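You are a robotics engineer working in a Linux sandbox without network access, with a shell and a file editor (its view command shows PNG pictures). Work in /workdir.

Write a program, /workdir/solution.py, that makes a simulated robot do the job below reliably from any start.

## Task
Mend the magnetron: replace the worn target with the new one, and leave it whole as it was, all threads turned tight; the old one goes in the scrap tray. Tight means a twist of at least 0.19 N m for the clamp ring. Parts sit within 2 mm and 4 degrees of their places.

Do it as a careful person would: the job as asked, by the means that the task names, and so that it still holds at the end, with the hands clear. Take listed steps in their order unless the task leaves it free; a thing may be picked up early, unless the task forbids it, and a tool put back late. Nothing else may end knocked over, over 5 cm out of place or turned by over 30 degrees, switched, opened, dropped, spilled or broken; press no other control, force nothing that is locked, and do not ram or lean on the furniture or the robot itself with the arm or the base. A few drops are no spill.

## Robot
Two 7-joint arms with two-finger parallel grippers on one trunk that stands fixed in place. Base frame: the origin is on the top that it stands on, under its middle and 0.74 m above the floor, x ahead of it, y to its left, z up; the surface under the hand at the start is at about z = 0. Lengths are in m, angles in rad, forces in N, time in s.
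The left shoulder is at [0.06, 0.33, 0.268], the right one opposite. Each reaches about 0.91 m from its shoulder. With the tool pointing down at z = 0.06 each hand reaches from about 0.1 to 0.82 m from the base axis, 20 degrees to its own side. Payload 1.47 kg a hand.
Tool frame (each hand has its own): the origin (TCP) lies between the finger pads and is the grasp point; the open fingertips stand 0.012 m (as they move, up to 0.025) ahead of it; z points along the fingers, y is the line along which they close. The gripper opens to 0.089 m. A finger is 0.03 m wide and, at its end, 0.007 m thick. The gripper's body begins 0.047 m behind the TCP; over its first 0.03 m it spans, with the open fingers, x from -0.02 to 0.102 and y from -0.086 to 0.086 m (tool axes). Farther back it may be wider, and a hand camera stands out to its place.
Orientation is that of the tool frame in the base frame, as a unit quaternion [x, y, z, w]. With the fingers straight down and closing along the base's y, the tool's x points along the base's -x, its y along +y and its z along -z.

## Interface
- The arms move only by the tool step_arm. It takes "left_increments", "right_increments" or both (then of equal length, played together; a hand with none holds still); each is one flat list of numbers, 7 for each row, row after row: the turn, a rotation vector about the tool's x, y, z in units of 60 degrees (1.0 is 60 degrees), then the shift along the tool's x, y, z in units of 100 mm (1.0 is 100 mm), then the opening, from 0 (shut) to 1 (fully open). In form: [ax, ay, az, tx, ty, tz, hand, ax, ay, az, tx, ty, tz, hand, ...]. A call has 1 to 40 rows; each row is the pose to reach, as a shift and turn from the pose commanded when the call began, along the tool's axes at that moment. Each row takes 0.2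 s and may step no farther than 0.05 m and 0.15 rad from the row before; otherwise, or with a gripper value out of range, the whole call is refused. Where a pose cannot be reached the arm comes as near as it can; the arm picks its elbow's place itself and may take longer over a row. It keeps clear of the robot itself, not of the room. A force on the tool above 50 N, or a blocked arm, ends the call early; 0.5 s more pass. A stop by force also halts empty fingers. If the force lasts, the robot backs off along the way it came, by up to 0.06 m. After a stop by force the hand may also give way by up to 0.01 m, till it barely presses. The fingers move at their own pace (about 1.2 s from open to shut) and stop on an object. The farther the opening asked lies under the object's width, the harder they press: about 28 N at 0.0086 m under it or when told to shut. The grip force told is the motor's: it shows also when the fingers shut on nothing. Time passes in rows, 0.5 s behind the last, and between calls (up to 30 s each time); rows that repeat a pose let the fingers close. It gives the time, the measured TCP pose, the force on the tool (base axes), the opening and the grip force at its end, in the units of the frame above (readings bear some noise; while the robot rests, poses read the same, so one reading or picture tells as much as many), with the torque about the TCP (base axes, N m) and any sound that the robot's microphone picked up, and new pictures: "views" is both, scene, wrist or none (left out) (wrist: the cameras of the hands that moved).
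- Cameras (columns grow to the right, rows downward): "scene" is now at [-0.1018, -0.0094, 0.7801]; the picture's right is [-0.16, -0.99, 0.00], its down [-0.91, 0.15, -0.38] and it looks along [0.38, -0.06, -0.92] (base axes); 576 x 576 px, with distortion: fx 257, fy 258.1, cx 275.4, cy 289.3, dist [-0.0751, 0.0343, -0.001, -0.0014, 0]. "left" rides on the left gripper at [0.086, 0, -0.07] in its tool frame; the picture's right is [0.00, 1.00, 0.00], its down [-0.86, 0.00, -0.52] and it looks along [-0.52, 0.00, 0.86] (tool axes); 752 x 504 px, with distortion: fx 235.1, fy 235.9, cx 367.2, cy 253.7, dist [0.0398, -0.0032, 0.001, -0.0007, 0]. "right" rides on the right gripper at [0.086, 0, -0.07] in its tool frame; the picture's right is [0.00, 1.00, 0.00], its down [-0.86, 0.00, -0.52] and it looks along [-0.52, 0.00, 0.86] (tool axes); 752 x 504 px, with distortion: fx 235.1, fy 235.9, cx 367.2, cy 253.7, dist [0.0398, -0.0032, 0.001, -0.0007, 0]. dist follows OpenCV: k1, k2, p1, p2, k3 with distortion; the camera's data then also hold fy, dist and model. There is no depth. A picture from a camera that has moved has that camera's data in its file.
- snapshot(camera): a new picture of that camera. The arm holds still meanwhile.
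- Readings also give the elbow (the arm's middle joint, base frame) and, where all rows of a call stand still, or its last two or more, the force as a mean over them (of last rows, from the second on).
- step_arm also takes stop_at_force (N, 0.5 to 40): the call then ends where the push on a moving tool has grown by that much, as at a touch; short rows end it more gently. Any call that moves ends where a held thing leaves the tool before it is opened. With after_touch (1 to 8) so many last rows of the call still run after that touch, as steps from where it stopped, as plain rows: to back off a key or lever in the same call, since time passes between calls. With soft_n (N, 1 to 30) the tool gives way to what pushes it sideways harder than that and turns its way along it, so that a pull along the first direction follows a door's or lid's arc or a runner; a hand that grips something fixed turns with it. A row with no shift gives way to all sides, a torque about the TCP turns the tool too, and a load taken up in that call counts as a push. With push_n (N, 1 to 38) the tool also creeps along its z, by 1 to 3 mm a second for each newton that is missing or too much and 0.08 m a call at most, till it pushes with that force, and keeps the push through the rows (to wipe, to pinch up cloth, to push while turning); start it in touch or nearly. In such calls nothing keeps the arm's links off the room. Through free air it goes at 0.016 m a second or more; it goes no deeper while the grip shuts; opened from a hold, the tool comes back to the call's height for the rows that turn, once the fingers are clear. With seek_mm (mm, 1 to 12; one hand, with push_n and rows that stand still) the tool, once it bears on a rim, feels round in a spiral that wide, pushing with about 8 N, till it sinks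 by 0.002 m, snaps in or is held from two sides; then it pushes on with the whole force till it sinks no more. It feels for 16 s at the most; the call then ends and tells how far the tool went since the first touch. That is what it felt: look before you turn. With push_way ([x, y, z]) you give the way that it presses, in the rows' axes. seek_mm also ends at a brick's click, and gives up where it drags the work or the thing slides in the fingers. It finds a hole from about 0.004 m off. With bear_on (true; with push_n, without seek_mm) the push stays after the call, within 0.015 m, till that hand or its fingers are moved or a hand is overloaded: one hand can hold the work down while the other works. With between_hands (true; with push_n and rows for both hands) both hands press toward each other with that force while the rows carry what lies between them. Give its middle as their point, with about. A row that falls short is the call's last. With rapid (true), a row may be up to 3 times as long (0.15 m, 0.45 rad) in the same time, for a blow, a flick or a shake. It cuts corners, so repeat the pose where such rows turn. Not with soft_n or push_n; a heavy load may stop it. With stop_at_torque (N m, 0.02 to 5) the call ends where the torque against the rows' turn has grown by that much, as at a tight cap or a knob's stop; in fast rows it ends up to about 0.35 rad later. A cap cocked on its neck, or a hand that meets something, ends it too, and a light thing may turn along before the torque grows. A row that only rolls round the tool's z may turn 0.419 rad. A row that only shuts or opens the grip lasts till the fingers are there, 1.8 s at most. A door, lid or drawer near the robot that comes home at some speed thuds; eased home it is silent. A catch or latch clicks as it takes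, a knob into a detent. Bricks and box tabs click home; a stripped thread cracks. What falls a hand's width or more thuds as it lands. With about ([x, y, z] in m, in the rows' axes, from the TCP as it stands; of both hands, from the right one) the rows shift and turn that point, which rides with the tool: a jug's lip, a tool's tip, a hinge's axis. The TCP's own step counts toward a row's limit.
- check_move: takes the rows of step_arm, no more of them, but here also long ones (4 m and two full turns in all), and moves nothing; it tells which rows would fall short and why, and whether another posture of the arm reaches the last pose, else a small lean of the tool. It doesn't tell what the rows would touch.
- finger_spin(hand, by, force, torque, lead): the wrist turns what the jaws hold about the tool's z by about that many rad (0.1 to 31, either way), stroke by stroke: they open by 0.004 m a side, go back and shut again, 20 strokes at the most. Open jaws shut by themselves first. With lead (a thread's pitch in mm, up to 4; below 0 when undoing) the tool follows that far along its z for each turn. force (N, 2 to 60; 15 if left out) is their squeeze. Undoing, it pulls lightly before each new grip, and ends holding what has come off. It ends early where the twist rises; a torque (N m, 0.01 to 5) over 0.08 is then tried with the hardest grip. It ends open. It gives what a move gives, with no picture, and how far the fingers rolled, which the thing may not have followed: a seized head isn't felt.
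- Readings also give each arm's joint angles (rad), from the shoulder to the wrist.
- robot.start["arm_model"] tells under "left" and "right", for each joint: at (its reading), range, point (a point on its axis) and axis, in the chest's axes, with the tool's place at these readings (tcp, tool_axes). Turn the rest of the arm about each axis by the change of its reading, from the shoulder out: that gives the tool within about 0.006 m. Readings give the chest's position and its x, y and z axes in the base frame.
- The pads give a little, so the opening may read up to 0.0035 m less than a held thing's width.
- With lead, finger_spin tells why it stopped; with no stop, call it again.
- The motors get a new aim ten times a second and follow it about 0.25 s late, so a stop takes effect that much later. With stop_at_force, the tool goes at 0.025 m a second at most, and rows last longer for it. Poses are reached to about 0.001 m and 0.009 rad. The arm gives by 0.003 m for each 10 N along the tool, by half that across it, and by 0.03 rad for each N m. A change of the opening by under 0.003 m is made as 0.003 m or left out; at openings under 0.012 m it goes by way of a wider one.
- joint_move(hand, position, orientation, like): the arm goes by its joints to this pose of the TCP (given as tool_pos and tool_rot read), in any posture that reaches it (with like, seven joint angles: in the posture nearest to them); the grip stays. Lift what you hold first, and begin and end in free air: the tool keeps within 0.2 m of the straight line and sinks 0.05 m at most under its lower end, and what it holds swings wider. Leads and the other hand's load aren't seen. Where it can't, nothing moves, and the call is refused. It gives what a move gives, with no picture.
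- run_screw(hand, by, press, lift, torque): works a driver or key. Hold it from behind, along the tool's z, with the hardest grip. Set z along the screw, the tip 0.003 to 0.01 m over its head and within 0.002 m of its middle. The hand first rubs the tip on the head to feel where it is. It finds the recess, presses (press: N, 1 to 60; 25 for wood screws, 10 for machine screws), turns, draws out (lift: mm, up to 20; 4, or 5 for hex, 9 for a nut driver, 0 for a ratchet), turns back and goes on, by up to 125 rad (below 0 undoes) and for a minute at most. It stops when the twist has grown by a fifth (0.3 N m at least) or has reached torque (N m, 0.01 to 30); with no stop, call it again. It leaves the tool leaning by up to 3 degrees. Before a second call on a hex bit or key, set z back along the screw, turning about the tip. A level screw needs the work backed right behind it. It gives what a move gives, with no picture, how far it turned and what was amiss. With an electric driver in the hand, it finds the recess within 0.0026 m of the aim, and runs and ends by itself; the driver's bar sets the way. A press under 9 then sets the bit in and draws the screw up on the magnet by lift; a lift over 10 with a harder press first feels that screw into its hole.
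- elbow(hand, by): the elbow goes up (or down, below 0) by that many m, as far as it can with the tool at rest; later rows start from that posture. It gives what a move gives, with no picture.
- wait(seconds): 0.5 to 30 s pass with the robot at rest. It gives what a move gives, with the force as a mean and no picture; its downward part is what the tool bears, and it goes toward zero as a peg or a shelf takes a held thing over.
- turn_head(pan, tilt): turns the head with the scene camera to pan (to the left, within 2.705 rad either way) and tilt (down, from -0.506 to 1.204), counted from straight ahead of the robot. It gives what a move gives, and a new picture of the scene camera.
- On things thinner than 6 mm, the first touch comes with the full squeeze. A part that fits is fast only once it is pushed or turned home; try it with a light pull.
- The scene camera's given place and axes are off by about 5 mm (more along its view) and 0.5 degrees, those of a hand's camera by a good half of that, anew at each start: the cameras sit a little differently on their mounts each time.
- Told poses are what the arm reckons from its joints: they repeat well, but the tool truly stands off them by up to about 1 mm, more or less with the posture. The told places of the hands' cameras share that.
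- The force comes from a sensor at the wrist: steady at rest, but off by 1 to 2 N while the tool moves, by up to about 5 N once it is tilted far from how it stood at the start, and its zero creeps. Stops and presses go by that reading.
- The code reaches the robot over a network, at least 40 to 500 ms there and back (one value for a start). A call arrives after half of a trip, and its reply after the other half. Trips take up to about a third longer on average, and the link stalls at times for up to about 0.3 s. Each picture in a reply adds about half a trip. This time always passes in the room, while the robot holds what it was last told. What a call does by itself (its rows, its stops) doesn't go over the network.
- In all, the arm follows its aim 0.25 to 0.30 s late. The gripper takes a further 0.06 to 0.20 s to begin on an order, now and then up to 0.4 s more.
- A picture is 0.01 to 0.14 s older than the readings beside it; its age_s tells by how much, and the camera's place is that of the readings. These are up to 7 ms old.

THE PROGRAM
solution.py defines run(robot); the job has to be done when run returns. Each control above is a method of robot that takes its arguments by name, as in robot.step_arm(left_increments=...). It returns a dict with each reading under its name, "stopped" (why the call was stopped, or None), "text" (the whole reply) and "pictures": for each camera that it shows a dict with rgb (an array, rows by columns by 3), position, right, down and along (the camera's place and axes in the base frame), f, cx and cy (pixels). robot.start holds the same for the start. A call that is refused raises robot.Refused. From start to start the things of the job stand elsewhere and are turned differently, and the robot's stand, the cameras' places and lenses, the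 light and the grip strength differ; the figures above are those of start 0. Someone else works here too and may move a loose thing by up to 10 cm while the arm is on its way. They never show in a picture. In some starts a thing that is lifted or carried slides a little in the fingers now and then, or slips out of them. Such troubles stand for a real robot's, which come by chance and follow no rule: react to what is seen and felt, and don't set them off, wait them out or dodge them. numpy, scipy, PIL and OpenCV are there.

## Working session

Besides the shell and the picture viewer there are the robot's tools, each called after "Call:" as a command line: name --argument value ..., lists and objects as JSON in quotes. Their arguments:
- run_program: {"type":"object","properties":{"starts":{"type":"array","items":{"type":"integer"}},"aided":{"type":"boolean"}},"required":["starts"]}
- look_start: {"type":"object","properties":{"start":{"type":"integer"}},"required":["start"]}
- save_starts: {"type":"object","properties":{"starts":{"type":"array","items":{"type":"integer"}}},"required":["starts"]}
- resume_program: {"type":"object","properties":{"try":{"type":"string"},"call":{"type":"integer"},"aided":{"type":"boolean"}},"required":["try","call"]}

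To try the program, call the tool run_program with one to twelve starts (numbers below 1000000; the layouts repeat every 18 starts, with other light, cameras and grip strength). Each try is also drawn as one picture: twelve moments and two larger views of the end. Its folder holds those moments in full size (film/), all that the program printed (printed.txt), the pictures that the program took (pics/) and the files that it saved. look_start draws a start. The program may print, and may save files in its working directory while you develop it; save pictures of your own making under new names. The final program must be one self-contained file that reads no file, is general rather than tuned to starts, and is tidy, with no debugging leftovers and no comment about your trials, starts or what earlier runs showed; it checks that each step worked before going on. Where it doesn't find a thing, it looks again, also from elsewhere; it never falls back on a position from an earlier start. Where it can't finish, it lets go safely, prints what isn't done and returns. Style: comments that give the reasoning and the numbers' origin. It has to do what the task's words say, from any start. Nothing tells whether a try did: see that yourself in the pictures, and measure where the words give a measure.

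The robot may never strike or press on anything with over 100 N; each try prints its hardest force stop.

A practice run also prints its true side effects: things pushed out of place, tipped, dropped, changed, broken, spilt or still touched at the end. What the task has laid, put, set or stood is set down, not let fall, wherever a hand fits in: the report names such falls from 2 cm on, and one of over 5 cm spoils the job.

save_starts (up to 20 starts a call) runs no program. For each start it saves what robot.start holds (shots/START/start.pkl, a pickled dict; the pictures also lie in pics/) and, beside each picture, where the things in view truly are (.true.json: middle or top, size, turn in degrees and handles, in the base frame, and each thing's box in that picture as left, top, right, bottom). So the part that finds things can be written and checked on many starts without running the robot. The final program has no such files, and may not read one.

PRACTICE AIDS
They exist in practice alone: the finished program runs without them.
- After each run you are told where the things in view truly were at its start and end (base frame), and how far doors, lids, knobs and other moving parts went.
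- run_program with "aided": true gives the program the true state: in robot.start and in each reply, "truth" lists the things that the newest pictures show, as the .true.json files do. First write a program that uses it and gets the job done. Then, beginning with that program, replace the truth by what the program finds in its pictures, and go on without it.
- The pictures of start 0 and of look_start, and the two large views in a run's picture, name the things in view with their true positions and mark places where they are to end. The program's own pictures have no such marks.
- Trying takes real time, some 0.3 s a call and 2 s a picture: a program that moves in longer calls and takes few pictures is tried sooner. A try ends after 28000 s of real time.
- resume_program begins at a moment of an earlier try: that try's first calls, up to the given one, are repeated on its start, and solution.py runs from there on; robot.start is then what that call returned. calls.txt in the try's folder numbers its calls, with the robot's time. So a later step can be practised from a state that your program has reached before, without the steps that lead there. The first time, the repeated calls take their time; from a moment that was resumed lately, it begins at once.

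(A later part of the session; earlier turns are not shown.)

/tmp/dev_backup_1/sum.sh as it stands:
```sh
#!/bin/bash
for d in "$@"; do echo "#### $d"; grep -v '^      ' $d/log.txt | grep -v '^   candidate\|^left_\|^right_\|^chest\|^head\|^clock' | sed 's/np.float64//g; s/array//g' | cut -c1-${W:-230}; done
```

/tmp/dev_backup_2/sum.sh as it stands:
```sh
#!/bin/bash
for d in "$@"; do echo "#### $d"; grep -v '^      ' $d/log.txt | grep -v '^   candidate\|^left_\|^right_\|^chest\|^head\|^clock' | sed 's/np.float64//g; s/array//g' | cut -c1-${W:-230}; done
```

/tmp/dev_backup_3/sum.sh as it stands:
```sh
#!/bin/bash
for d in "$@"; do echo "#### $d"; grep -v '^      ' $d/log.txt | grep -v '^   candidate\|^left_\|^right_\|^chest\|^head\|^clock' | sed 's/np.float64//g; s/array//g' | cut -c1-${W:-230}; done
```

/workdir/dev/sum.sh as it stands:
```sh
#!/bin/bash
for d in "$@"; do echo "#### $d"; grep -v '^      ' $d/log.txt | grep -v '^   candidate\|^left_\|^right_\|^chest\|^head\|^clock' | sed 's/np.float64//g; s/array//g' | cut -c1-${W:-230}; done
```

```bash
cd /workdir && W=220 dev/sum.sh runs/021_start10 runs/021_start2
```

```text
#### runs/021_start10
== [('shield', 'mh'), ('clamp ring', 'mh'), ('worn target', 'm'), ('new target', '')]
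leaflet 0.9537416100502014 [ 0.4199 -0.1203  0.    ] -2.0 TRUE@-3 [0.492, -0.119, 0.133] yaw -91.0 tilt 0
found shield [([148.6, 3.8], 0.7), ([156.3, -7.7], 0.76), ([162.6, -6.7], 0.81)] TRUE@0 [0.15, 0.0, 0.11] yaw -90.0 tilt 0
tray 0.9963541626930237 [0.19  0.236 0.   ] 0.0 TRUE@-9 [0.19, 0.24, 0.011] yaw -90.0 tilt 0
found new target [([101.2, -203.1], 0.77), ([103.8, -218.7], 0.84), ([107.9, -222.6], 0.83)] TRUE@0 [0.097, -0.216, 0.023] yaw -122.0 tilt 0
   measure shield 0.93 [144.6   2.9 103.6] [0.2 0.1] TRUE@0 [0.15, 0.0, 0.11] yaw -90.0 tilt 0
   measure shield 0.88 [150.8  -6.4 102.5] [-0.4 -0.9] TRUE@0 [0.15, 0.0, 0.11] yaw -90.0 tilt 0
axis by sight [150.4   0.    0. ]
axis by touch [150.7   0.2  -0.9] [-0.1 -0.1  0.1] [-15.  45. 105.]
   measure shield 0.58 [145.7  -3.2 103.6] [0.4 0.6] TRUE@0 [0.15, 0.0, 0.11] yaw -90.0 tilt 0
bias shield [-6.  -1.2  5.5]
== [('shield', 'mh'), ('clamp ring', 'mh'), ('worn target', 'm'), ('new target', '')]
   sight shield 0.79 [ 299.3 -140.5   22.9] tilt 1 to -76 TRUE@0 [0.299, -0.141, 0.025] yaw -178.0 tilt 0
== [('shield', ''), ('clamp ring', 'mh'), ('worn target', 'm'), ('new target', '')]
   measure clamp ring 0.90 [148.5  -1.4 118.7] [-0.2  0.1] TRUE@0 [0.15, 0.0, 0.121] yaw -90.0 tilt 0
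bias clamp ring [-8.7 -1.7  7. ]
ring free after 3.0000000000000004
   sight clamp ring 0.87 [321.3  80.3   7.3] tilt 1 to 161 TRUE@0 [0.32, 0.08, 0.009] yaw -109.0 tilt 0
== [('shield', ''), ('clamp ring', ''), ('worn target', 'm'), ('new target', '')]
   plan left cost 1.5 [150.7   0.2 145.1] [-45.   0.   0.] width 0.038 True
   plan left cost 1.6 [150.7   0.2 145.1] [-15.   0.   0.] width 0.038 True
   plan left cost 1.6 [150.7   0.2 145.1] [-75.   0.   0.] width 0.038 True
   plan left cost 1.6 [150.7   0.2 145.1] [15.  0.  0.] width 0.038 True
   plan left cost 1.6 [150.7   0.2 145.1] [-105.    0.    0.] width 0.038 True
   plan right cost 2.2 [150.7   0.2 145.1] [45.  0.  0.] width 0.038 True
tray 0.7928515672683716 [0.194 0.24  0.   ] 0.0 TRUE@0 [0.19, 0.24, 0.011] yaw -90.0 tilt 0
   sight worn target 0.88 [185.5 234.   -4.4] tilt 4 to -8 TRUE@0 [0.189, 0.236, 0.009] yaw -135.0 tilt 0
tray 0.8176266551017761 [0.194 0.236 0.   ] 0.0 TRUE@0 [0.19, 0.24, 0.011] yaw -90.0 tilt 0
== [('shield', ''), ('clamp ring', ''), ('worn target', 'h'), ('new target', '')]
   plan left cost 0.7 [ 104.5 -215.4   46. ] [-45.   0.   0.] width 0.038 False
   plan left cost 0.7 [ 104.5 -215.4   46. ] [-75.   0.   0.] width 0.038 False
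   plan left cost 0.8 [ 104.5 -215.4   46. ] [-15.   0.   0.] width 0.038 False
   plan left cost 0.8 [ 104.5 -215.4   46. ] [-105.    0.    0.] width 0.038 False
   plan left cost 0.8 [ 104.5 -215.4   46. ] [15.  0.  0.] width 0.038 False
!! TROUBLE Trouble('the new target is out of reach') 
== [('shield', ''), ('clamp ring', ''), ('worn target', 'h'), ('new target', 'a')]
   plan left cost 3.0 [ 104.5 -215.4   46. ] [-45.   0.   0.] width 0.038 False
   plan left cost 3.0 [ 104.5 -215.4   46. ] [-75.   0.   0.] width 0.038 False
   plan left cost 3.1 [ 104.5 -215.4   46. ] [-15.   0.   0.] width 0.038 False
   plan left cost 3.1 [ 104.5 -215.4   46. ] [-105.    0.    0.] width 0.038 False
   plan left cost 3.1 [ 104.5 -215.4   46. ] [15.  0.  0.] width 0.038 False
   plan left cost 4.0 [ 106.7 -217.7   47.4] [-45.  14.  14.] width 0.038 False
   plan left cost 4.0 [ 102.2 -213.1   47.4] [-45. -14. -14.] width 0.038 True
   sight new target 0.90 [  98.1 -216.2   21.2] tilt 1 to -47 TRUE@0 [0.097, -0.216, 0.023] yaw -122.0 tilt 0
   sight new target 0.93 [  98.1 -216.7   22.6] tilt 1 to 96 TRUE@0 [0.097, -0.216, 0.023] yaw -122.0 tilt 0
   sight new target 0.91 [ 239.1 -241.1    3.7] tilt 5 to -33 TRUE@0 [0.238, -0.24, 0.005] yaw -123.0 tilt 0
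== [('shield', ''), ('clamp ring', ''), ('worn target', 'h'), ('new target', '')]
   plan left cost 0.0 [ 239.6 -241.6   28.7] [-45.   0.   0.] width 0.038 True
   sight new target 0.97 [ 239.3 -240.5    3.4] tilt 2 to -38 TRUE@0 [0.238, -0.24, 0.005] yaw -123.0 tilt 0
   sight new target 0.89 [ 239.4 -240.9    4.2] tilt 2 to -46 TRUE@0 [0.238, -0.24, 0.005] yaw -123.0 tilt 0
   measure new target 0.99 [150.1  -1.5 136.9] [-0.1 -0.5] TRUE@0 [0.149, -0.002, 0.138] yaw -33.0 tilt 0
   hold [-1.8  0.5 24.5] nominal [ 0.  0. 23.]
   offered at [-0.1 -0.2 -0.9] TRUE@0 [0.15, 0.0, 0.123] yaw -33.0 tilt 0
   sought [ 0.1 -0.4 -0.8]
   measure new target 0.99 [150.6  -0.3 120.4] [1.4 1.4] TRUE@0 [0.15, 0.0, 0.123] yaw -29.0 tilt 1
   hold [-2.4  0.5 25.2] nominal [ 0.  0. 23.]
   gap [-0.2 -0.5 -1.7]
   pushes [ 3.2 -4.9 10.1 20.1]
   measure new target 1.00 [152.2   2.2 122.9] [0.1 0.4] TRUE@0 [0.15, 0.0, 0.123] yaw -29.0 tilt 0
== [('shield', ''), ('clamp ring', ''), ('worn target', 'h'), ('new target', 'mh')]
   plan left cost 0.0 [321.7  80.1  25.6] [-30.   0.   0.] width 0.049 True
   sight clamp ring 0.88 [320.3  79.6   6.9] tilt 1 to 156 TRUE@0 [0.32, 0.08, 0.009] yaw -109.0 tilt 0
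   sight clamp ring 0.81 [320.2  79.4   8.5] tilt 0 to 166 TRUE@0 [0.32, 0.08, 0.009] yaw -109.0 tilt 0
   measure clamp ring 0.67 [151.1  -0.9 141. ] [0.3 0.2] TRUE@0 [0.151, 0.0, 0.143] yaw -34.0 tilt 0
   hold [-0.6  0.5 17.7] nominal [ 0.   0.  17.5]
   offered at [-0.5 -0.7  2.8] TRUE@0 [0.15, 0.0, 0.124] yaw -34.0 tilt 0
   sought [-0.5 -1.1  2.7]
   measure clamp ring 0.66 [150.3  -0.6 122.9] [-0.5  0.1] TRUE@0 [0.15, 0.0, 0.124] yaw -32.0 tilt 0
   hold [-0.3  0.4 17.6] nominal [ 0.   0.  17.5]
   gap [-0.4 -0.8  2.8]
!! TROUBLE Short('the left arm falls short') 
== [('shield', ''), ('clamp ring', 'm'), ('worn target', 'h'), ('new target', 'mh')]
ring free after 0.0
   sight clamp ring 0.87 [319.7  79.1   6.9] tilt 1 to 151 TRUE@0 [0.319, 0.079, 0.009] yaw -46.0 tilt 0
== [('shield', ''), ('clamp ring', ''), ('worn target', 'h'), ('new target', 'mh')]
   plan left cost 0.0 [320.3  78.7  25.6] [-30.   0.   0.] width 0.049 True
   sight clamp ring 0.83 [319.8  79.1   7. ] tilt 1 to 152 TRUE@0 [0.319, 0.079, 0.009] yaw -46.0 tilt 0
   sight clamp ring 0.80 [319.8  78.7   8.3] tilt 1 to 130 TRUE@0 [0.319, 0.079, 0.009] yaw -46.0 tilt 0
   measure clamp ring 0.71 [150.5  -1.3 140.9] [0.5 0.1] TRUE@0 [0.15, -0.001, 0.142] yaw 29.0 tilt 0
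   hold [-1.4  0.5 18.3] nominal [ 0.   0.  17.5]
   offered at [-0.4 -0.6  2.9] TRUE@0 [0.15, 0.0, 0.124] yaw 30.0 tilt 0
   sought [-0.1 -1.2  2.4]
   measure clamp ring 0.72 [150.4  -0.7 123. ] [-0.3  0.8] TRUE@0 [0.15, 0.0, 0.124] yaw 33.0 tilt 1
   hold [-1.3  0.5 17.8] nominal [ 0.   0.  17.5]
   gap [-0.4 -0.9  2.9]
   turned 2.666666666666667 TRUE@0 [0.15, 0.0, 0.121] yaw 36.0 tilt 0
   twist 0.38 TRUE@0 [0.15, 0.0, 0.121] yaw 17.0 tilt 0
   measure clamp ring 0.90 [151.1   0.3 120.3] [-0.2  0. ] TRUE@0 [0.15, 0.0, 0.121] yaw 17.0 tilt 0
== [('shield', ''), ('clamp ring', 'mh'), ('worn target', 'h'), ('new target', 'mh')]
   plan left cost 0.0 [ 299.8 -141.    41.2] [-45.   0.   0.] width 0.058 True
   sight shield 0.72 [ 301.7 -142.6   25. ] tilt 1 to -170 TRUE@0 [0.299, -0.141, 0.025] yaw -178.0 tilt 0
   sight shield 0.75 [ 301.1 -142.9   25.1] tilt 1 to 124 TRUE@0 [0.299, -0.141, 0.025] yaw -178.0 tilt 0
!! TROUBLE Lost('the shield slipped out of the fingers') TRUE@0 [0.285, -0.13, 0.025] yaw -167.0 tilt 0
== [('shield', 'l'), ('clamp ring', 'mh'), ('worn target', 'h'), ('new target', 'mh')]
   guesses [([298.7, -137.0, 25.0], 0.76, 1), ([301.0, -139.0, 25.0], 0.76, 1), ([298.5, -138.5, 25.0], 0.75, 1), ([300.8, -136.7, 25.0], 0.75, 1), ([154.2, -6.8, 109.1], 0.59, 1), ([165.3, -7.1, 80.0], 0.58, 1)] TRUE@0 
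   sight shield 0.78 [ 287. -132.   25.] tilt 1 to 157 TRUE@0 [0.285, -0.13, 0.025] yaw -167.0 tilt 0
== [('shield', 'a'), ('clamp ring', 'mh'), ('worn target', 'h'), ('new target', 'mh')]
   plan left cost 0.0 [ 286.9 -131.9   41.2] [-30.   0.   0.] width 0.058 True
   sight shield 0.76 [ 287.1 -131.6   25. ] tilt 1 to -174 TRUE@0 [0.285, -0.13, 0.025] yaw -167.0 tilt 0
   sight shield 0.79 [ 287.4 -131.8   25.5] tilt 1 to 161 TRUE@0 [0.285, -0.13, 0.025] yaw -167.0 tilt 0
   sight shield 0.75 [ 299.2 -138.9   23. ] tilt 0 to 10 TRUE@0 [0.298, -0.138, 0.025] yaw 178.0 tilt 0
== [('shield', ''), ('clamp ring', 'mh'), ('worn target', 'h'), ('new target', 'mh')]
   plan left cost 0.0 [ 299.7 -139.5   41.4] [-45.   0.   0.] width 0.058 True
   sight shield 0.77 [ 299.2 -139.    23.1] tilt 0 to 6 TRUE@0 [0.298, -0.138, 0.025] yaw 178.0 tilt 0
   sight shield 0.77 [ 300.7 -140.2   25.5] tilt 1 to 155 TRUE@0 [0.298, -0.138, 0.025] yaw 178.0 tilt 0
   measure shield 0.62 [151.4   0.3 170. ] [-0.9 -0.5] TRUE@0 [0.149, -0.001, 0.169] yaw -91.0 tilt 0
   hold [ 0.7  0.5 15.1] nominal [ 0.   0.  17.1]
   offered at [0.7 0.6 9.5] TRUE@0 [0.149, -0.001, 0.118] yaw -91.0 tilt 3
   sought [1.6 1.8 3.2]
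   measure shield 0.66 [152.    1.3 112.4] [-1.4 -1. ] TRUE@0 [0.149, 0.0, 0.111] yaw -91.0 tilt 1
   hold [ 0.4  0.6 15.1] nominal [ 0.   0.  17.1]
   gap [1.3 1.1 3.3]
   shield proud by 1.1
   pressed [-0.7  5.5 20.2] True
   shield proud by 0.0
#### runs/021_start2
== [('shield', 'mh'), ('clamp ring', 'mh'), ('worn target', 'm'), ('new target', '')]
leaflet 0.9754043221473694 [ 0.3878 -0.2951  0.    ] -8.0 TRUE@-3 [0.476, -0.313, 0.133] yaw -98.0 tilt 0
found shield [([160.0, -186.1], 0.66), ([146.9, -202.5], 0.84), ([156.1, -193.8], 0.72)] TRUE@0 [0.15, -0.2, 0.11] yaw -90.0 tilt 0
tray 0.9965862035751343 [0.186 0.04  0.   ] 0.0 None
found new target [([229.6, -344.3], 0.77), ([218.5, -362.3], 0.9), ([223.1, -355.4], 0.67)] TRUE@0 [0.219, -0.363, 0.023] yaw -56.0 tilt 0
   measure shield 0.89 [ 152.1 -198.1  107.6] [-0.2 -0.5] TRUE@0 [0.15, -0.2, 0.11] yaw -90.0 tilt 0
   measure shield 0.88 [ 147.5 -199.2  106.7] [ 0.1 -1.1] TRUE@0 [0.15, -0.2, 0.11] yaw -90.0 tilt 0
axis by sight [ 150.1 -200.     0. ]
axis by touch [ 149.7 -199.9   -1.3] [-0. -0.  0.] [-15.  45. 105.]
   measure shield 0.80 [ 149.7 -197.7  108.3] [-0.1 -0.9] TRUE@0 [0.15, -0.2, 0.11] yaw -90.0 tilt 0
bias shield [ 1.6 -1.5  0.4]
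== [('shield', 'mh'), ('clamp ring', 'mh'), ('worn target', 'm'), ('new target', '')]
   sight shield 0.76 [ 319.1 -119.1   20.9] tilt 0 to -106 TRUE@0 [0.321, -0.12, 0.025] yaw -165.0 tilt 0
== [('shield', ''), ('clamp ring', 'mh'), ('worn target', 'm'), ('new target', '')]
   measure clamp ring 0.92 [ 148.1 -201.2  118.3] [-0.1 -0.6] TRUE@0 [0.15, -0.2, 0.121] yaw -90.0 tilt 0
bias clamp ring [-0.5 -1.7  1.8]
ring free after 3.0000000000000004
   sight clamp ring 0.84 [341.2  40.4   6.2] tilt 1 to -167 TRUE@0 [0.341, 0.04, 0.009] yaw -108.0 tilt 0
== [('shield', ''), ('clamp ring', ''), ('worn target', 'm'), ('new target', '')]
   plan left cost 1.5 [ 149.7 -199.9  144.7] [-45.   0.   0.] width 0.038 True
tray 0.8947679996490479 [0.194 0.04  0.   ] 0.0 TRUE@0 [0.19, 0.04, 0.011] yaw -90.0 tilt 0
   sight worn target 0.90 [187.4  39.9   5.2] tilt 5 to -27 TRUE@0 [0.187, 0.039, 0.009] yaw -45.0 tilt 0
tray 0.8880468606948853 [0.194 0.04  0.   ] 0.0 TRUE@0 [0.19, 0.04, 0.011] yaw -90.0 tilt 0
== [('shield', ''), ('clamp ring', ''), ('worn target', 'h'), ('new target', '')]
   plan left cost 0.0 [ 223.2 -354.9   46. ] [-45.   0.   0.] width 0.038 False
   plan left cost 0.1 [ 223.2 -354.9   46. ] [-75.   0.   0.] width 0.038 False
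   plan left cost 0.1 [ 223.2 -354.9   46. ] [-15.   0.   0.] width 0.038 True
   sight new target 0.96 [ 219.5 -363.    20.9] tilt 2 to -119 TRUE@0 [0.219, -0.363, 0.023] yaw -56.0 tilt 0
!! TROUBLE Short('the left arm falls short') 
== [('shield', ''), ('clamp ring', ''), ('worn target', 'h'), ('new target', '')]
   plan left cost 0.0 [ 220.7 -363.2   46. ] [-45.   0.   0.] width 0.038 False
   plan left cost 0.1 [ 220.7 -363.2   46. ] [-75.   0.   0.] width 0.038 False
   plan left cost 0.1 [ 220.7 -363.2   46. ] [-105.    0.    0.] width 0.038 False
   plan left cost 0.1 [ 220.7 -363.2   46. ] [15.  0.  0.] width 0.038 False
   plan left cost 0.2 [ 220.7 -363.2   46. ] [-135.    0.    0.] width 0.038 False
!! TROUBLE Trouble('the new target is out of reach') 
== [('shield', ''), ('clamp ring', ''), ('worn target', 'h'), ('new target', 'a')]
   plan left cost 2.0 [ 220.7 -363.2   46. ] [-60.   0.   0.] width 0.038 False
   plan left cost 2.6 [ 220.7 -363.2   46. ] [-90.   0.   0.] width 0.038 False
   plan left cost 2.6 [ 220.7 -363.2   46. ] [15.  0.  0.] width 0.038 False
   plan left cost 2.6 [ 220.7 -363.2   46. ] [-120.    0.    0.] width 0.038 False
   plan left cost 2.7 [ 220.7 -363.2   46. ] [45.  0.  0.] width 0.038 False
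   plan left cost 3.0 [ 219.1 -360.4   47.4] [-60. -14. -14.] width 0.038 False
   plan left cost 3.6 [ 223.5 -361.6   47.4] [30. 14. 14.] width 0.038 True
   sight new target 0.87 [ 218.5 -362.1   19.9] tilt 2 to -130 TRUE@0 [0.219, -0.363, 0.023] yaw -56.0 tilt 0
   sight new target 0.74 [ 218.1 -363.1   20.1] tilt 2 to -23 TRUE@0 [0.219, -0.363, 0.023] yaw -56.0 tilt 0
   sight new target 0.99 [ 320.  -220.6    2. ] tilt 2 to -83 TRUE@0 [0.32, -0.22, 0.005] yaw -160.0 tilt 0
== [('shield', ''), ('clamp ring', ''), ('worn target', 'h'), ('new target', '')]
   plan left cost 0.0 [ 320.4 -222.3   27.3] [-60.   0.   0.] width 0.038 True
   sight new target 0.96 [ 320.5 -220.5    2.9] tilt 2 to -87 TRUE@0 [0.32, -0.22, 0.005] yaw -160.0 tilt 0
   sight new target 0.88 [ 319.9 -220.9    3.7] tilt 2 to -72 TRUE@0 [0.32, -0.22, 0.005] yaw -160.0 tilt 0
   measure new target 0.97 [ 149.2 -200.5  137.2] [0.9 1.2] TRUE@0 [0.149, -0.201, 0.139] yaw -54.0 tilt 0
   hold [-1.1  0.1 23.6] nominal [ 0.  0. 23.]
   offered at [ 0.6  0.2 -0.7] TRUE@0 [0.15, -0.2, 0.123] yaw -54.0 tilt 0
   sought [ 0.3  1.3 -0.6]
   measure new target 1.00 [ 149.5 -199.5  120.3] [2.2 1.7] TRUE@0 [0.15, -0.2, 0.123] yaw -55.0 tilt 1
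   hold [-1.8  0.1 24.3] nominal [ 0.  0. 23.]
   gap [-0.2  0.4 -1.4]
   pushes [2.9 7.8 2.5 4.3]
   measure new target 0.99 [ 151.6 -197.6  122.8] [ 0.1 -0.2] TRUE@0 [0.15, -0.2, 0.123] yaw -55.0 tilt 0
== [('shield', ''), ('clamp ring', ''), ('worn target', 'h'), ('new target', 'mh')]
   plan left cost 0.0 [341.9  40.   25.2] [-30.   0.   0.] width 0.049 True
   sight clamp ring 0.86 [341.2  40.4   6.4] tilt 1 to -178 TRUE@0 [0.341, 0.04, 0.009] yaw -108.0 tilt 0
   sight clamp ring 0.00 [350.   56.2  12.3] tilt 20 to 18 TRUE@0 [0.424, 0.095, 0.009] yaw -114.0 tilt 0
!! TROUBLE Lost('the clamp ring is not where it was') TRUE@0 [0.424, 0.095, 0.009] yaw -114.0 tilt 0
== [('shield', ''), ('clamp ring', 'l'), ('worn target', 'h'), ('new target', 'mh')]
   guesses [([430.1, 105.2, 9.0], 0.82, 1), ([430.2, 99.6, 9.0], 0.76, 1), ([419.3, 105.6, 9.0], 0.54, 1), ([419.2, 99.2, 9.0], 0.48, 1), ([195.6, -222.1, 9.0], 0.26, 1), ([195.5, -222.1, 9.0], 0.26, 1)] TRUE@0 [0.424, 0
   sight clamp ring 0.89 [424.5  95.2   6.1] tilt 2 to -168 TRUE@0 [0.424, 0.095, 0.009] yaw -114.0 tilt 0
== [('shield', ''), ('clamp ring', 'a'), ('worn target', 'h'), ('new target', 'm')]
   plan left cost 0.2 [425.   95.6  25.2] [-60.   0.   0.] width 0.049 False
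   plan left cost 0.3 [425.   95.6  25.2] [60.  0.  0.] width 0.049 True
   sight clamp ring 0.81 [423.6  95.6   6.6] tilt 2 to -100 TRUE@0 [0.424, 0.095, 0.009] yaw -114.0 tilt 0
   sight clamp ring 0.80 [423.6  95.    7.6] tilt 1 to -86 TRUE@0 [0.424, 0.095, 0.009] yaw -114.0 tilt 0
   sight clamp ring 0.85 [400.2 100.1   6.7] tilt 1 to -117 TRUE@0 [0.4, 0.099, 0.009] yaw -129.0 tilt 0
== [('shield', ''), ('clamp ring', ''), ('worn target', 'h'), ('new target', 'm')]
   plan left cost 1.5 [ 149.7 -199.9  144.7] [-45.   0.   0.] width 0.038 True
   measure new target 0.97 [ 149.8 -199.5  136.6] [1.5 1. ] TRUE@0 [0.149, -0.2, 0.138] yaw 36.0 tilt 0
   hold [ 0.3  0.1 23.7] nominal [ 0.  0. 23.]
   offered at [ 0.3  0.2 -0.8] TRUE@0 [0.15, -0.2, 0.123] yaw 36.0 tilt 0
   sought [ 0.7  0.5 -0.9]
   measure new target 0.97 [ 150.  -200.   120.4] [2.  1.3] TRUE@0 [0.15, -0.2, 0.123] yaw 35.0 tilt 0
   hold [-0.3  0.2 24.1] nominal [ 0.  0. 23.]
   gap [ 0.3 -0.1 -1.3]
   pushes [4.7 4.6 2.1 8.3]
   measure new target 1.00 [ 151.8 -198.4  122.6] [0.2 0.2] TRUE@0 [0.15, -0.2, 0.123] yaw 35.0 tilt 0
== [('shield', ''), ('clamp ring', ''), ('worn target', 'h'), ('new target', 'mh')]
   plan left cost 0.0 [400.9 100.7  25.8] [-45.   0.   0.] width 0.049 True
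   sight clamp ring 0.85 [400.2  99.1   5.9] tilt 1 to -164 TRUE@0 [0.4, 0.099, 0.009] yaw -129.0 tilt 0
   sight clamp ring 0.78 [400.   98.9   7.5] tilt 1 to 176 TRUE@0 [0.4, 0.099, 0.009] yaw -129.0 tilt 0
   measure clamp ring 0.78 [ 149.2 -200.3  140.1] [ 0.2 -0.1] TRUE@0 [0.15, -0.2, 0.142] yaw -38.0 tilt 0
   hold [-0.5  0.1 18.5] nominal [ 0.   0.  17.5]
   offered at [-0.2 -0.1  2.7] TRUE@0 [0.15, -0.2, 0.124] yaw -38.0 tilt 0
   sought [-0.1 -0.   2.4]
   measure clamp ring 0.67 [ 149.4 -200.2  122.1] [ 0.2 -0.2] TRUE@0 [0.15, -0.2, 0.124] yaw -38.0 tilt 0
   hold [-0.8  0.1 18.6] nominal [ 0.   0.  17.5]
   gap [-0.3 -0.3  2.4]
   turned 2.666666666666667 TRUE@0 [0.15, -0.2, 0.121] yaw -22.0 tilt 0
   twist 0.32999999999999996 TRUE@0 [0.15, -0.2, 0.121] yaw -34.0 tilt 0
   measure clamp ring 0.86 [ 150.5 -199.3  120.4] [-0.5 -0.7] TRUE@0 [0.15, -0.2, 0.121] yaw -34.0 tilt 0
== [('shield', ''), ('clamp ring', 'mh'), ('worn target', 'h'), ('new target', 'mh')]
   plan left cost 0.0 [ 320.4 -119.9   40.8] [-30.   0.   0.] width 0.058 True
   sight shield 0.75 [ 322.1 -121.1   23.9] tilt 1 to -60 TRUE@0 [0.321, -0.12, 0.025] yaw -165.0 tilt 0
   sight shield 0.73 [ 322.1 -121.    24.2] tilt 1 to -132 TRUE@0 [0.321, -0.12, 0.025] yaw -165.0 tilt 0
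   measure shield 0.64 [ 149.7 -199.9  168.3] [-0.5 -0.9] TRUE@0 [0.149, -0.201, 0.168] yaw -90.0 tilt 1
   hold [ 0.4  0.2 16. ] nominal [ 0.   0.  17.1]
   offered at [ 0.5  0.3 10.6] TRUE@0 [0.149, -0.201, 0.119] yaw -91.0 tilt 1
   sought [1.1 1.1 2.9]
   measure shield 0.35 [ 151.2 -198.9  112.1] [-0.1 -0.5] TRUE@0 [0.15, -0.201, 0.112] yaw -90.0 tilt 1
   hold [ 0.8  0.2 15.6] nominal [ 0.   0.  17.1]
   gap [1.5 1.  3.3]
   shield proud by 1.3
   pressed [-1.   1.9 15.2] True
   shield proud by -0.1
```

```bash
cd /workdir && grep -n -B14 -A6 "TROUBLE Short" runs/021_start10/log.txt | cut -c1-330; echo; grep -n -B14 -A3 "pushes" runs/021_start10/log.txt | cut -c1-250
```

```text
429-   hold [-0.6  0.5 17.7] nominal [ 0.   0.  17.5]
430-      #365 t=558.1 l [150.8   1.3 148.8] e [0.  0.4 0. ] yaw 45 tilt [ 0.1 -0.3] F [ 0.5  0.5 -0.4] Tz 0.01 op 0.048 27.7  HELD clamp ring [-0.7 -0.4 15.8] tilt 0
431-      #366 t=561.0 l [150.3   0.2 140.6] e [-0.5 -0.7  6.8] yaw 45 tilt [0.2 0.2] F [-0.8 -0.5  0.6] Tz 0.0 op 0.048 28.0 {'stop_at_force': 3} HELD clamp ring [-0.4 -0.1 16.6] tilt 0 stopped in row 10 (left hand): the force on the tool changed by as much as was asked; the commanded pose now lies on the row's line, as far alo
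432-      #367 t=562.2 l [150.3   0.2 140.6] e [-0.5 -0.7  0.7] yaw 45 tilt [0.2 0.2] F [-0.9 -0.4  0.8] Tz 0.0 op 0.048 27.4  HELD clamp ring [-0.4 -0.1 16.6] tilt 0
433-      #368 t=563.5 l [150.3   0.2 140.6] e [-0.5 -0.7  1.4] yaw 45 tilt [0.2 0.2] F [-0.6  1.3  3.3] Tz -0.01 op 0.048 27.5  HELD clamp ring [-0.4 -0.1 16.6] tilt 0
434-   offered at [-0.5 -0.7  2.8] TRUE@0 [0.15, 0.0, 0.124] yaw -34.0 tilt 0
435-      #369 t=580.6 l [150.3  -0.2 140.5] e [-0.5 -1.1  1.3] yaw 47 tilt [-0.2  0.3] F [-0.5  2.6  5.3] Tz 0.0 op 0.048 28.0 {'push_n': 5, 'seek_mm': 3} HELD clamp ring [-0.1 -0.3 16.5] tilt 0 the left tool went since the first touch: [0.0, -0.0004, -0.0001]
436-   sought [-0.5 -1.1  2.7]
437-      #370 t=581.6 l [150.3  -0.2 140.5] e [0. 0. 0.] yaw 47 tilt [-0.2  0.2] F [0.3 1.8 6.5] Tz 0.01 op 0.048 27.3 {'views': 'wrist'} HELD clamp ring [-0.1 -0.3 16.5] tilt 0
438-   measure clamp ring 0.66 [150.3  -0.6 122.9] [-0.5  0.1] TRUE@0 [0.15, 0.0, 0.124] yaw -32.0 tilt 0
439-   hold [-0.3  0.4 17.6] nominal [ 0.   0.  17.5]
440-   gap [-0.4 -0.8  2.8]
441-      #371 t=584.1 l [150.2   0.  140.5] e [-0.1  0.2  0. ] yaw 47 tilt [-0.2  0.2] F [ 0.1  0.5 -0.2] Tz 0.0 op 0.0635 0.1 
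442-      #372 t=586.6 l [152.8   1.1 137.6] e [ 2.1  0.9 -3.6] yaw 101 tilt [-1.1 -0. ] F [0.  0.6 0.5] Tz 0.01 op 0.0635 0.0  left hand out of reach, approached as far as the arm can: row 8 (row 8: joint 3, 7 at its end (1 is at the shoulder); short by 0.002 m and 0.07 rad)
443:!! TROUBLE Short('the left arm falls short') 
444-      #373 t=588.0 l [154.7   1.1 137.9] e [1.9 0.  0.3] yaw 101 tilt [-0.4  0. ] F [0.2 0.  0.1] Tz 0.01 op 0.0755 0.1 
445-      #374 t=589.9 l [154.8   1.3 179.7] e [  2.    0.2 -10.3] yaw 101 tilt [-0.4  0. ] F [0.3 0.2 0. ] Tz 0.01 op 0.0755 0.0  left hand out of reach, approached as far as the arm can: row 5 (row 5: joint 3, 7 at its end (1 is at the shoulder); short by 0.011 m and 0.017 rad)
446-      check 2 [0.36 0.33 0.42 0.   0.  ] every row is in reach
447-      #376 t=593.9 l [361.5 329.5 419.4] e [ 1.6 -0.5 -0.6] yaw -0 tilt [-0.1 -0.3] F [ 0.2 -0.2 -0.1] Tz 0.0 op 0.0755 0.0 
448-      #377 t=597.9 l [366.6 330.  438.2] e [0. 0. 0.] yaw 0 tilt [0.2 0.2] F [0.4 0.1 0.1] Tz 0.01 op 0.0755 0.1 {'swing': [-0.002, -0.501, 0.003, 1.901, -0.002, 1.738, 0.002]}
449-== [('shield', ''), ('clamp ring', 'm'), ('worn target', 'h'), ('new target', 'mh')]

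390-      #338 t=499.7 l [151.6   1.7 145.7] e [-0.1 -0.2  0.7] yaw 45 tilt [0.1 0.1] F [-0.3  0.   0. ] Tz 0.01 op 0.0375 27.9  HELD new target [-2.4  0.1 22.7] tilt 0
391-      #339 t=500.9 l [151.6   1.7 145.7] e [-0.1 -0.2  1.4] yaw 45 tilt [0.1 0. ] F [-0.2  1.6  2.5] Tz 0.01 op 0.0375 28.3  HELD new target [-2.4  0.1 22.7] tilt 0
392-   offered at [-0.1 -0.2 -0.9] TRUE@0 [0.15, 0.0, 0.123] yaw -33.0 tilt 0
393-      #340 t=518.0 l [151.8   1.5 145.8] e [ 0.1 -0.4  1.5] yaw 49 tilt [-0.5  0.6] F [ 2.8 12.8  8.6] Tz -0.05 op 0.0375 27.7 {'push_n': 5, 'seek_mm': 3} HELD new target [-2.4 -0.1 22.8] tilt 1 the left tool went since the first touch: [0.0002, 
394-   sought [ 0.1 -0.4 -0.8]
395-      #341 t=519.1 l [151.6   1.6 145.7] e [-0.2  0.1 -0.1] yaw 49 tilt [0.2 0.5] F [ 2.7 15.4  9.2] Tz -0.03 op 0.0375 28.3 {'views': 'wrist'} HELD new target [-2.4 -0.1 22.7] tilt 1
396-   measure new target 0.99 [150.6  -0.3 120.4] [1.4 1.4] TRUE@0 [0.15, 0.0, 0.123] yaw -29.0 tilt 1
397-   hold [-2.4  0.5 25.2] nominal [ 0.  0. 23.]
398-   gap [-0.2 -0.5 -1.7]
399-      #342 t=521.2 l [151.9   1.6 145.6] e [-2.9  0.1 -0.2] yaw 49 tilt [-0.1  0.3] F [-3.2 13.6  7.2] Tz -0.12 op 0.0375 28.1  HELD new target [-2.5 -0.3 22.6] tilt 0
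400-      #343 t=523.3 l [151.7   1.8 145.5] e [-0.1 -2.7 -0.3] yaw 49 tilt [ 0.  -0.1] F [2.9 4.9 2.7] Tz 0.0 op 0.0375 27.9  HELD new target [-2.5 -0.2 22.5] tilt 0
401-      #344 t=525.3 l [151.3   1.7 145.6] e [ 2.5  0.2 -0.2] yaw 50 tilt [0.3 0.4] F [10.1 14.1  6.6] Tz 0.05 op 0.0375 28.0  HELD new target [-2.3  0.1 22.6] tilt 0
402-      #345 t=527.4 l [151.6   1.5 145.7] e [-0.2  3.  -0.1] yaw 49 tilt [0.2 0.7] F [ 3.3 20.1  9.6] Tz -0.02 op 0.0375 28.1  HELD new target [-2.4 -0.1 22.7] tilt 1
403-      #346 t=528.8 l [151.6   1.7 145.5] e [-0.2  0.2 -0.3] yaw 49 tilt [0.1 0.3] F [ 3.2 14.3  6.8] Tz -0.02 op 0.0375 28.0  HELD new target [-2.5 -0.1 22.5] tilt 0
404:   pushes [ 3.2 -4.9 10.1 20.1]
405-      #347 t=530.9 l [151.4   1.8 145.5] e [-0.4  0.3 -0.3] yaw 49 tilt [0.1 0.3] F [ 0.2  0.3 -0.1] Tz 0.0 op 0.052 0.1 
406-      #348 t=532.0 l [150.3  -2.5 157.2] e [-1.5 -4.  -0.6] yaw 49 tilt [ 0.1 -0.3] F [-0.1  0.5 -0.3] Tz 0.01 op 0.052 0.0 
407-      #349 t=533.1 l [151.6   0.3 157.4] e [-0.2 -1.2 -0.4] yaw 49 tilt [ 0.1 -0.3] F [ 0.2  0.3 -0.4] Tz 0.01 op 0.052 0.1 {'views': 'wrist'}
```

```bash
cd /workdir && grep -n -B14 -A3 "TROUBLE" runs/021_start1/log.txt | cut -c1-330; echo;  grep -n -B12 -A3 "TROUBLE Short" runs/021_start2/log.txt | cut -c1-330; echo; grep -n -B8 -A3 "TROUBLE Lost" runs/021_start10/log.txt | cut -c1-330
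```

```text
158-      #139 t=290.6 l [366.4 330.9 438. ] e [ 0.   0.  -0.1] yaw -0 tilt [0.1 0.1] F [ 0.3  0.2 -0.2] Tz 0.0 op 0.056 0.1 
159-      check 5 [ 0.15   0.2    0.135 -0.524  0.   ] every row is in reach
160-   plan left cost 2.2 [150.4 200.4 145.4] [-30.   0.   0.] width 0.038 True
161-      check 9 [0.198 0.46  0.022 0.524 0.   ] left hand would fall short: row 5, 6, 7, 8, 9 (row 5: the arm would meet the robot's body; short by 0.086 m and 0.332 rad; another posture of the arm 
162-      check 9 [0.198 0.46  0.022 0.524 0.   ] every row is in reach
163-      #143 t=294.4 l [151.1 199.8 206.3] e [ 0.7 -0.6  0.9] yaw -30 tilt [-0.2  0.1] F [0.  0.3 0. ] Tz 0.0 op 0.056 0.1 
164-      #144 t=296.9 l [150.8 200.4 157.7] e [ 0.4 -0.  -0.1] yaw -30 tilt [0.3 0.1] F [ 0.   0.4 -0.1] Tz 0.0 op 0.056 0.1 {'stop_at_force': 6}
165-      #145 t=297.8 l [150.8 200.4 157.7] e [ 0.4 -0.  -0.1] yaw -30 tilt [0.3 0.1] F [-0.1  0.3  0. ] Tz 0.0 op 0.056 0.1 {'stop_at_force': 6}
166-      #146 t=299.2 l [150.1 200.3 145.7] e [-0.3 -0.1  0.3] yaw -30 tilt [0.2 0.2] F [0.3 0.  0.3] Tz 0.0 op 0.056 0.1 {'stop_at_force': 5}
167-      #147 t=301.0 l [150.2 200.2 145.8] e [-0.2 -0.2  0.4] yaw -30 tilt [-0.1  0. ] F [0.3 0.3 0.5] Tz 0.0 op 0.0376 26.1 
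168-      #148 t=302.8 l [149.8 200.8 161.6] e [-0.6  0.4  0.2] yaw -30 tilt [ 0. -0.] F [-0.2  0.2 -0.8] Tz 0.0 op 0.0376 26.4  HELD worn target [ 0.6  0.6 22.6] tilt 0
169-      check 6 [0.198 0.46  0.022 0.524 0.   ] left hand would fall short: row 2, 3, 4, 5, 6 (row 2: the arm would meet the robot's body; short by 0.086 m and 0.332 rad; another posture of the arm 
170-      check 6 [0.198 0.46  0.022 0.524 0.   ] every row is in reach
171-      #151 t=304.7 l [224.2 288.4 142.3] e [  26.3 -171.5   50. ] yaw -10 tilt [-0.1 -0.2] F [-0.2  0.  -0.2] Tz -0.01 op 0.0 1.1  HELD worn target [  9.2  11.5 137.3] tilt 0 heard: thud stopped in row 5 (left hand): the held thing left the tool; the commanded pose is now the measured one
172:!! TROUBLE Lost('the worn target slipped out of the fingers') TRUE@0 [0.231, 0.275, 0.005] yaw -125.0 tilt 0
173-      #152 t=305.7 l [224.2 288.5 142.3] e [0.  0.1 0. ] yaw -10 tilt [-0.1 -0.2] F [0.  0.1 0.2] Tz 0.0 op 0.012 0.1 
174-      #153 t=307.1 l [224.2 288.7 189.8] e [ 0.   0.3 -0.2] yaw -10 tilt [-0.  -0.3] F [ 0.2 -0.1 -0.1] Tz -0.01 op 0.012 0.1 
175-      check 2 [0.36 0.33 0.42 0.   0.  ] every row is in reach

186-      check 5 [ 0.223 -0.355  0.036 -1.309  0.   ] left hand would fall short: row 2, 3, 4, 5 (row 2: the arm would meet the other arm; short by 0.03 m and 0.105 rad; another posture of the arm reaches
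187-      check 5 [ 0.223 -0.355  0.036 -1.309  0.   ] left hand would fall short: row 2, 3, 4, 5 (row 2: the arm would meet the other arm; short by 0.022 m and 0.07 rad; another posture of the arm reaches
188-   plan left cost 0.1 [ 223.2 -354.9   46. ] [-75.   0.   0.] width 0.038 False
189-      #163 t=341.7 l [186.5  40.4  92.7] e [0.3 0.4 0.4] yaw -0 tilt [-0.  -0.2] F [-0.3  0.   0.2] Tz 0.02 op 0.0555 0.1 
190-      check 6 [ 0.223 -0.355  0.036 -0.262  0.   ] every row is in reach
191-   plan left cost 0.1 [ 223.2 -354.9   46. ] [-15.   0.   0.] width 0.038 True
192-      check 9 [ 0.15  -0.2    0.137  0.785  0.   ] left hand would fall short: row 5, 6, 7, 8, 9 (row 5: the arm would meet the other arm; short by 0.107 m and 0.489 rad; another posture of the arm rea
193-      check 9 [ 0.15  -0.2    0.137  0.785  0.   ] every row is in reach
194-      #167 t=346.2 l [ 223.9 -354.   105.4] e [ 0.7  0.9 -0.6] yaw -15 tilt [ 0. -0.] F [-0.5 -0.1  0.7] Tz 0.03 op 0.0555 0.1 
195-      #168 t=347.2 l [ 223.6 -354.3  106. ] e [ 0.4  0.6 -0. ] yaw -15 tilt [-0.  -0.1] F [-0.3  0.   0.2] Tz 0.02 op 0.0555 0.0 {'views': 'wrist'}
196-   sight new target 0.96 [ 219.5 -363.    20.9] tilt 2 to -119 TRUE@0 [0.219, -0.363, 0.023] yaw -56.0 tilt 0
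197-      #169 t=348.5 l [ 222.7 -355.7  102. ] e [ 2.   7.5 43.6] yaw -15 tilt [-0.  -0.1] F [-0.4  0.2  0. ] Tz 0.03 op 0.0555 0.1 {'stop_at_force': 6} left hand out of reach, approached as far as the arm can: row 1 (row 1: the arm would meet the other arm; short by 0.02 m and 0.0 rad)
198:!! TROUBLE Short('the left arm falls short') 
199-      #170 t=349.8 l [ 222.7 -355.6  102. ] e [0.  0.1 0. ] yaw -15 tilt [-0.  -0.1] F [-0.5  0.1  0.1] Tz 0.03 op 0.0677 0.2 
200-      #171 t=350.8 l [ 222.4 -355.3  106. ] e [ -0.3   0.4 -66. ] yaw -15 tilt [-0.  -0.1] F [-0.4  0.   0. ] Tz 0.02 op 0.0677 0.2  left hand out of reach, approached as far as the arm can: row 1 (row 1: the arm would meet the other arm; short by 0.007 m and 0.0 rad)
201-      check 2 [0.36 0.33 0.42 0.   0.  ] every row is in reach

563-      #472 t=826.2 l [ 301.8 -141.2   74.8] e [0.4 1.  0.3] yaw -45 tilt [ 0.2 -0.1] F [0.2 0.7 0. ] Tz 0.01 op 0.076 0.0 {'views': 'wrist'}
564-   sight shield 0.75 [ 301.1 -142.9   25.1] tilt 1 to 124 TRUE@0 [0.299, -0.141, 0.025] yaw -178.0 tilt 0
565-      #473 t=827.5 l [ 301.  -142.3   74.7] e [0.4 0.1 0.2] yaw -45 tilt [ 0.2 -0.1] F [0.2 0.5 0. ] Tz 0.01 op 0.076 0.2 {'stop_at_force': 6}
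566-      #474 t=830.2 l [ 300.8 -142.1   41.4] e [0.2 0.3 0.2] yaw -45 tilt [ 0.2 -0.1] F [ 0.3  0.  -0.2] Tz 0.0 op 0.076 0.2 {'stop_at_force': 5}
567-      #475 t=832.3 l [ 300.7 -141.8   41.4] e [0.1 0.6 0.2] yaw -45 tilt [-0.1 -0.1] F [0.6 0.  0.3] Tz 0.0 op 0.058 27.3 
568-      #476 t=834.4 l [ 300.2 -142.2   57.4] e [-0.4  0.2  0.2] yaw -45 tilt [-0.1 -0.1] F [-0.3  0.1 -2.3] Tz 0.01 op 0.058 27.5  HELD shield [-1.   0.7 16.4] tilt 0
569-      check 3 [0.151 0.    0.19  0.785 0.   ] every row is in reach
570-      #478 t=836.4 l [252.2 -96.  117.2] e [101.5 -96.2 -72.8] yaw -16 tilt [ 0.1 -0.2] F [-0.1 -0.2 -0.4] Tz 0.01 op 0.022 1.6  HELD shield [40.7 23.3 92.4] tilt 0 stopped in row 5 (left hand): the held thing left the tool; the commanded pose is now the measured one
571:!! TROUBLE Lost('the shield slipped out of the fingers') TRUE@0 [0.285, -0.13, 0.025] yaw -167.0 tilt 0
572-      #479 t=837.7 l [252.2 -95.9 117.1] e [ 0.   0.1 -0.1] yaw -16 tilt [-0.  -0.3] F [0.3 0.  0. ] Tz 0.01 op 0.034 0.0 
573-      #480 t=839.7 l [251.8 -96.6 187.4] e [-0.4 -0.6  0.2] yaw -16 tilt [0.1 0.1] F [0.  0.1 0.1] Tz 0.0 op 0.034 0.1 
574-      check 2 [0.36 0.33 0.42 0.   0.  ] every row is in reach
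```

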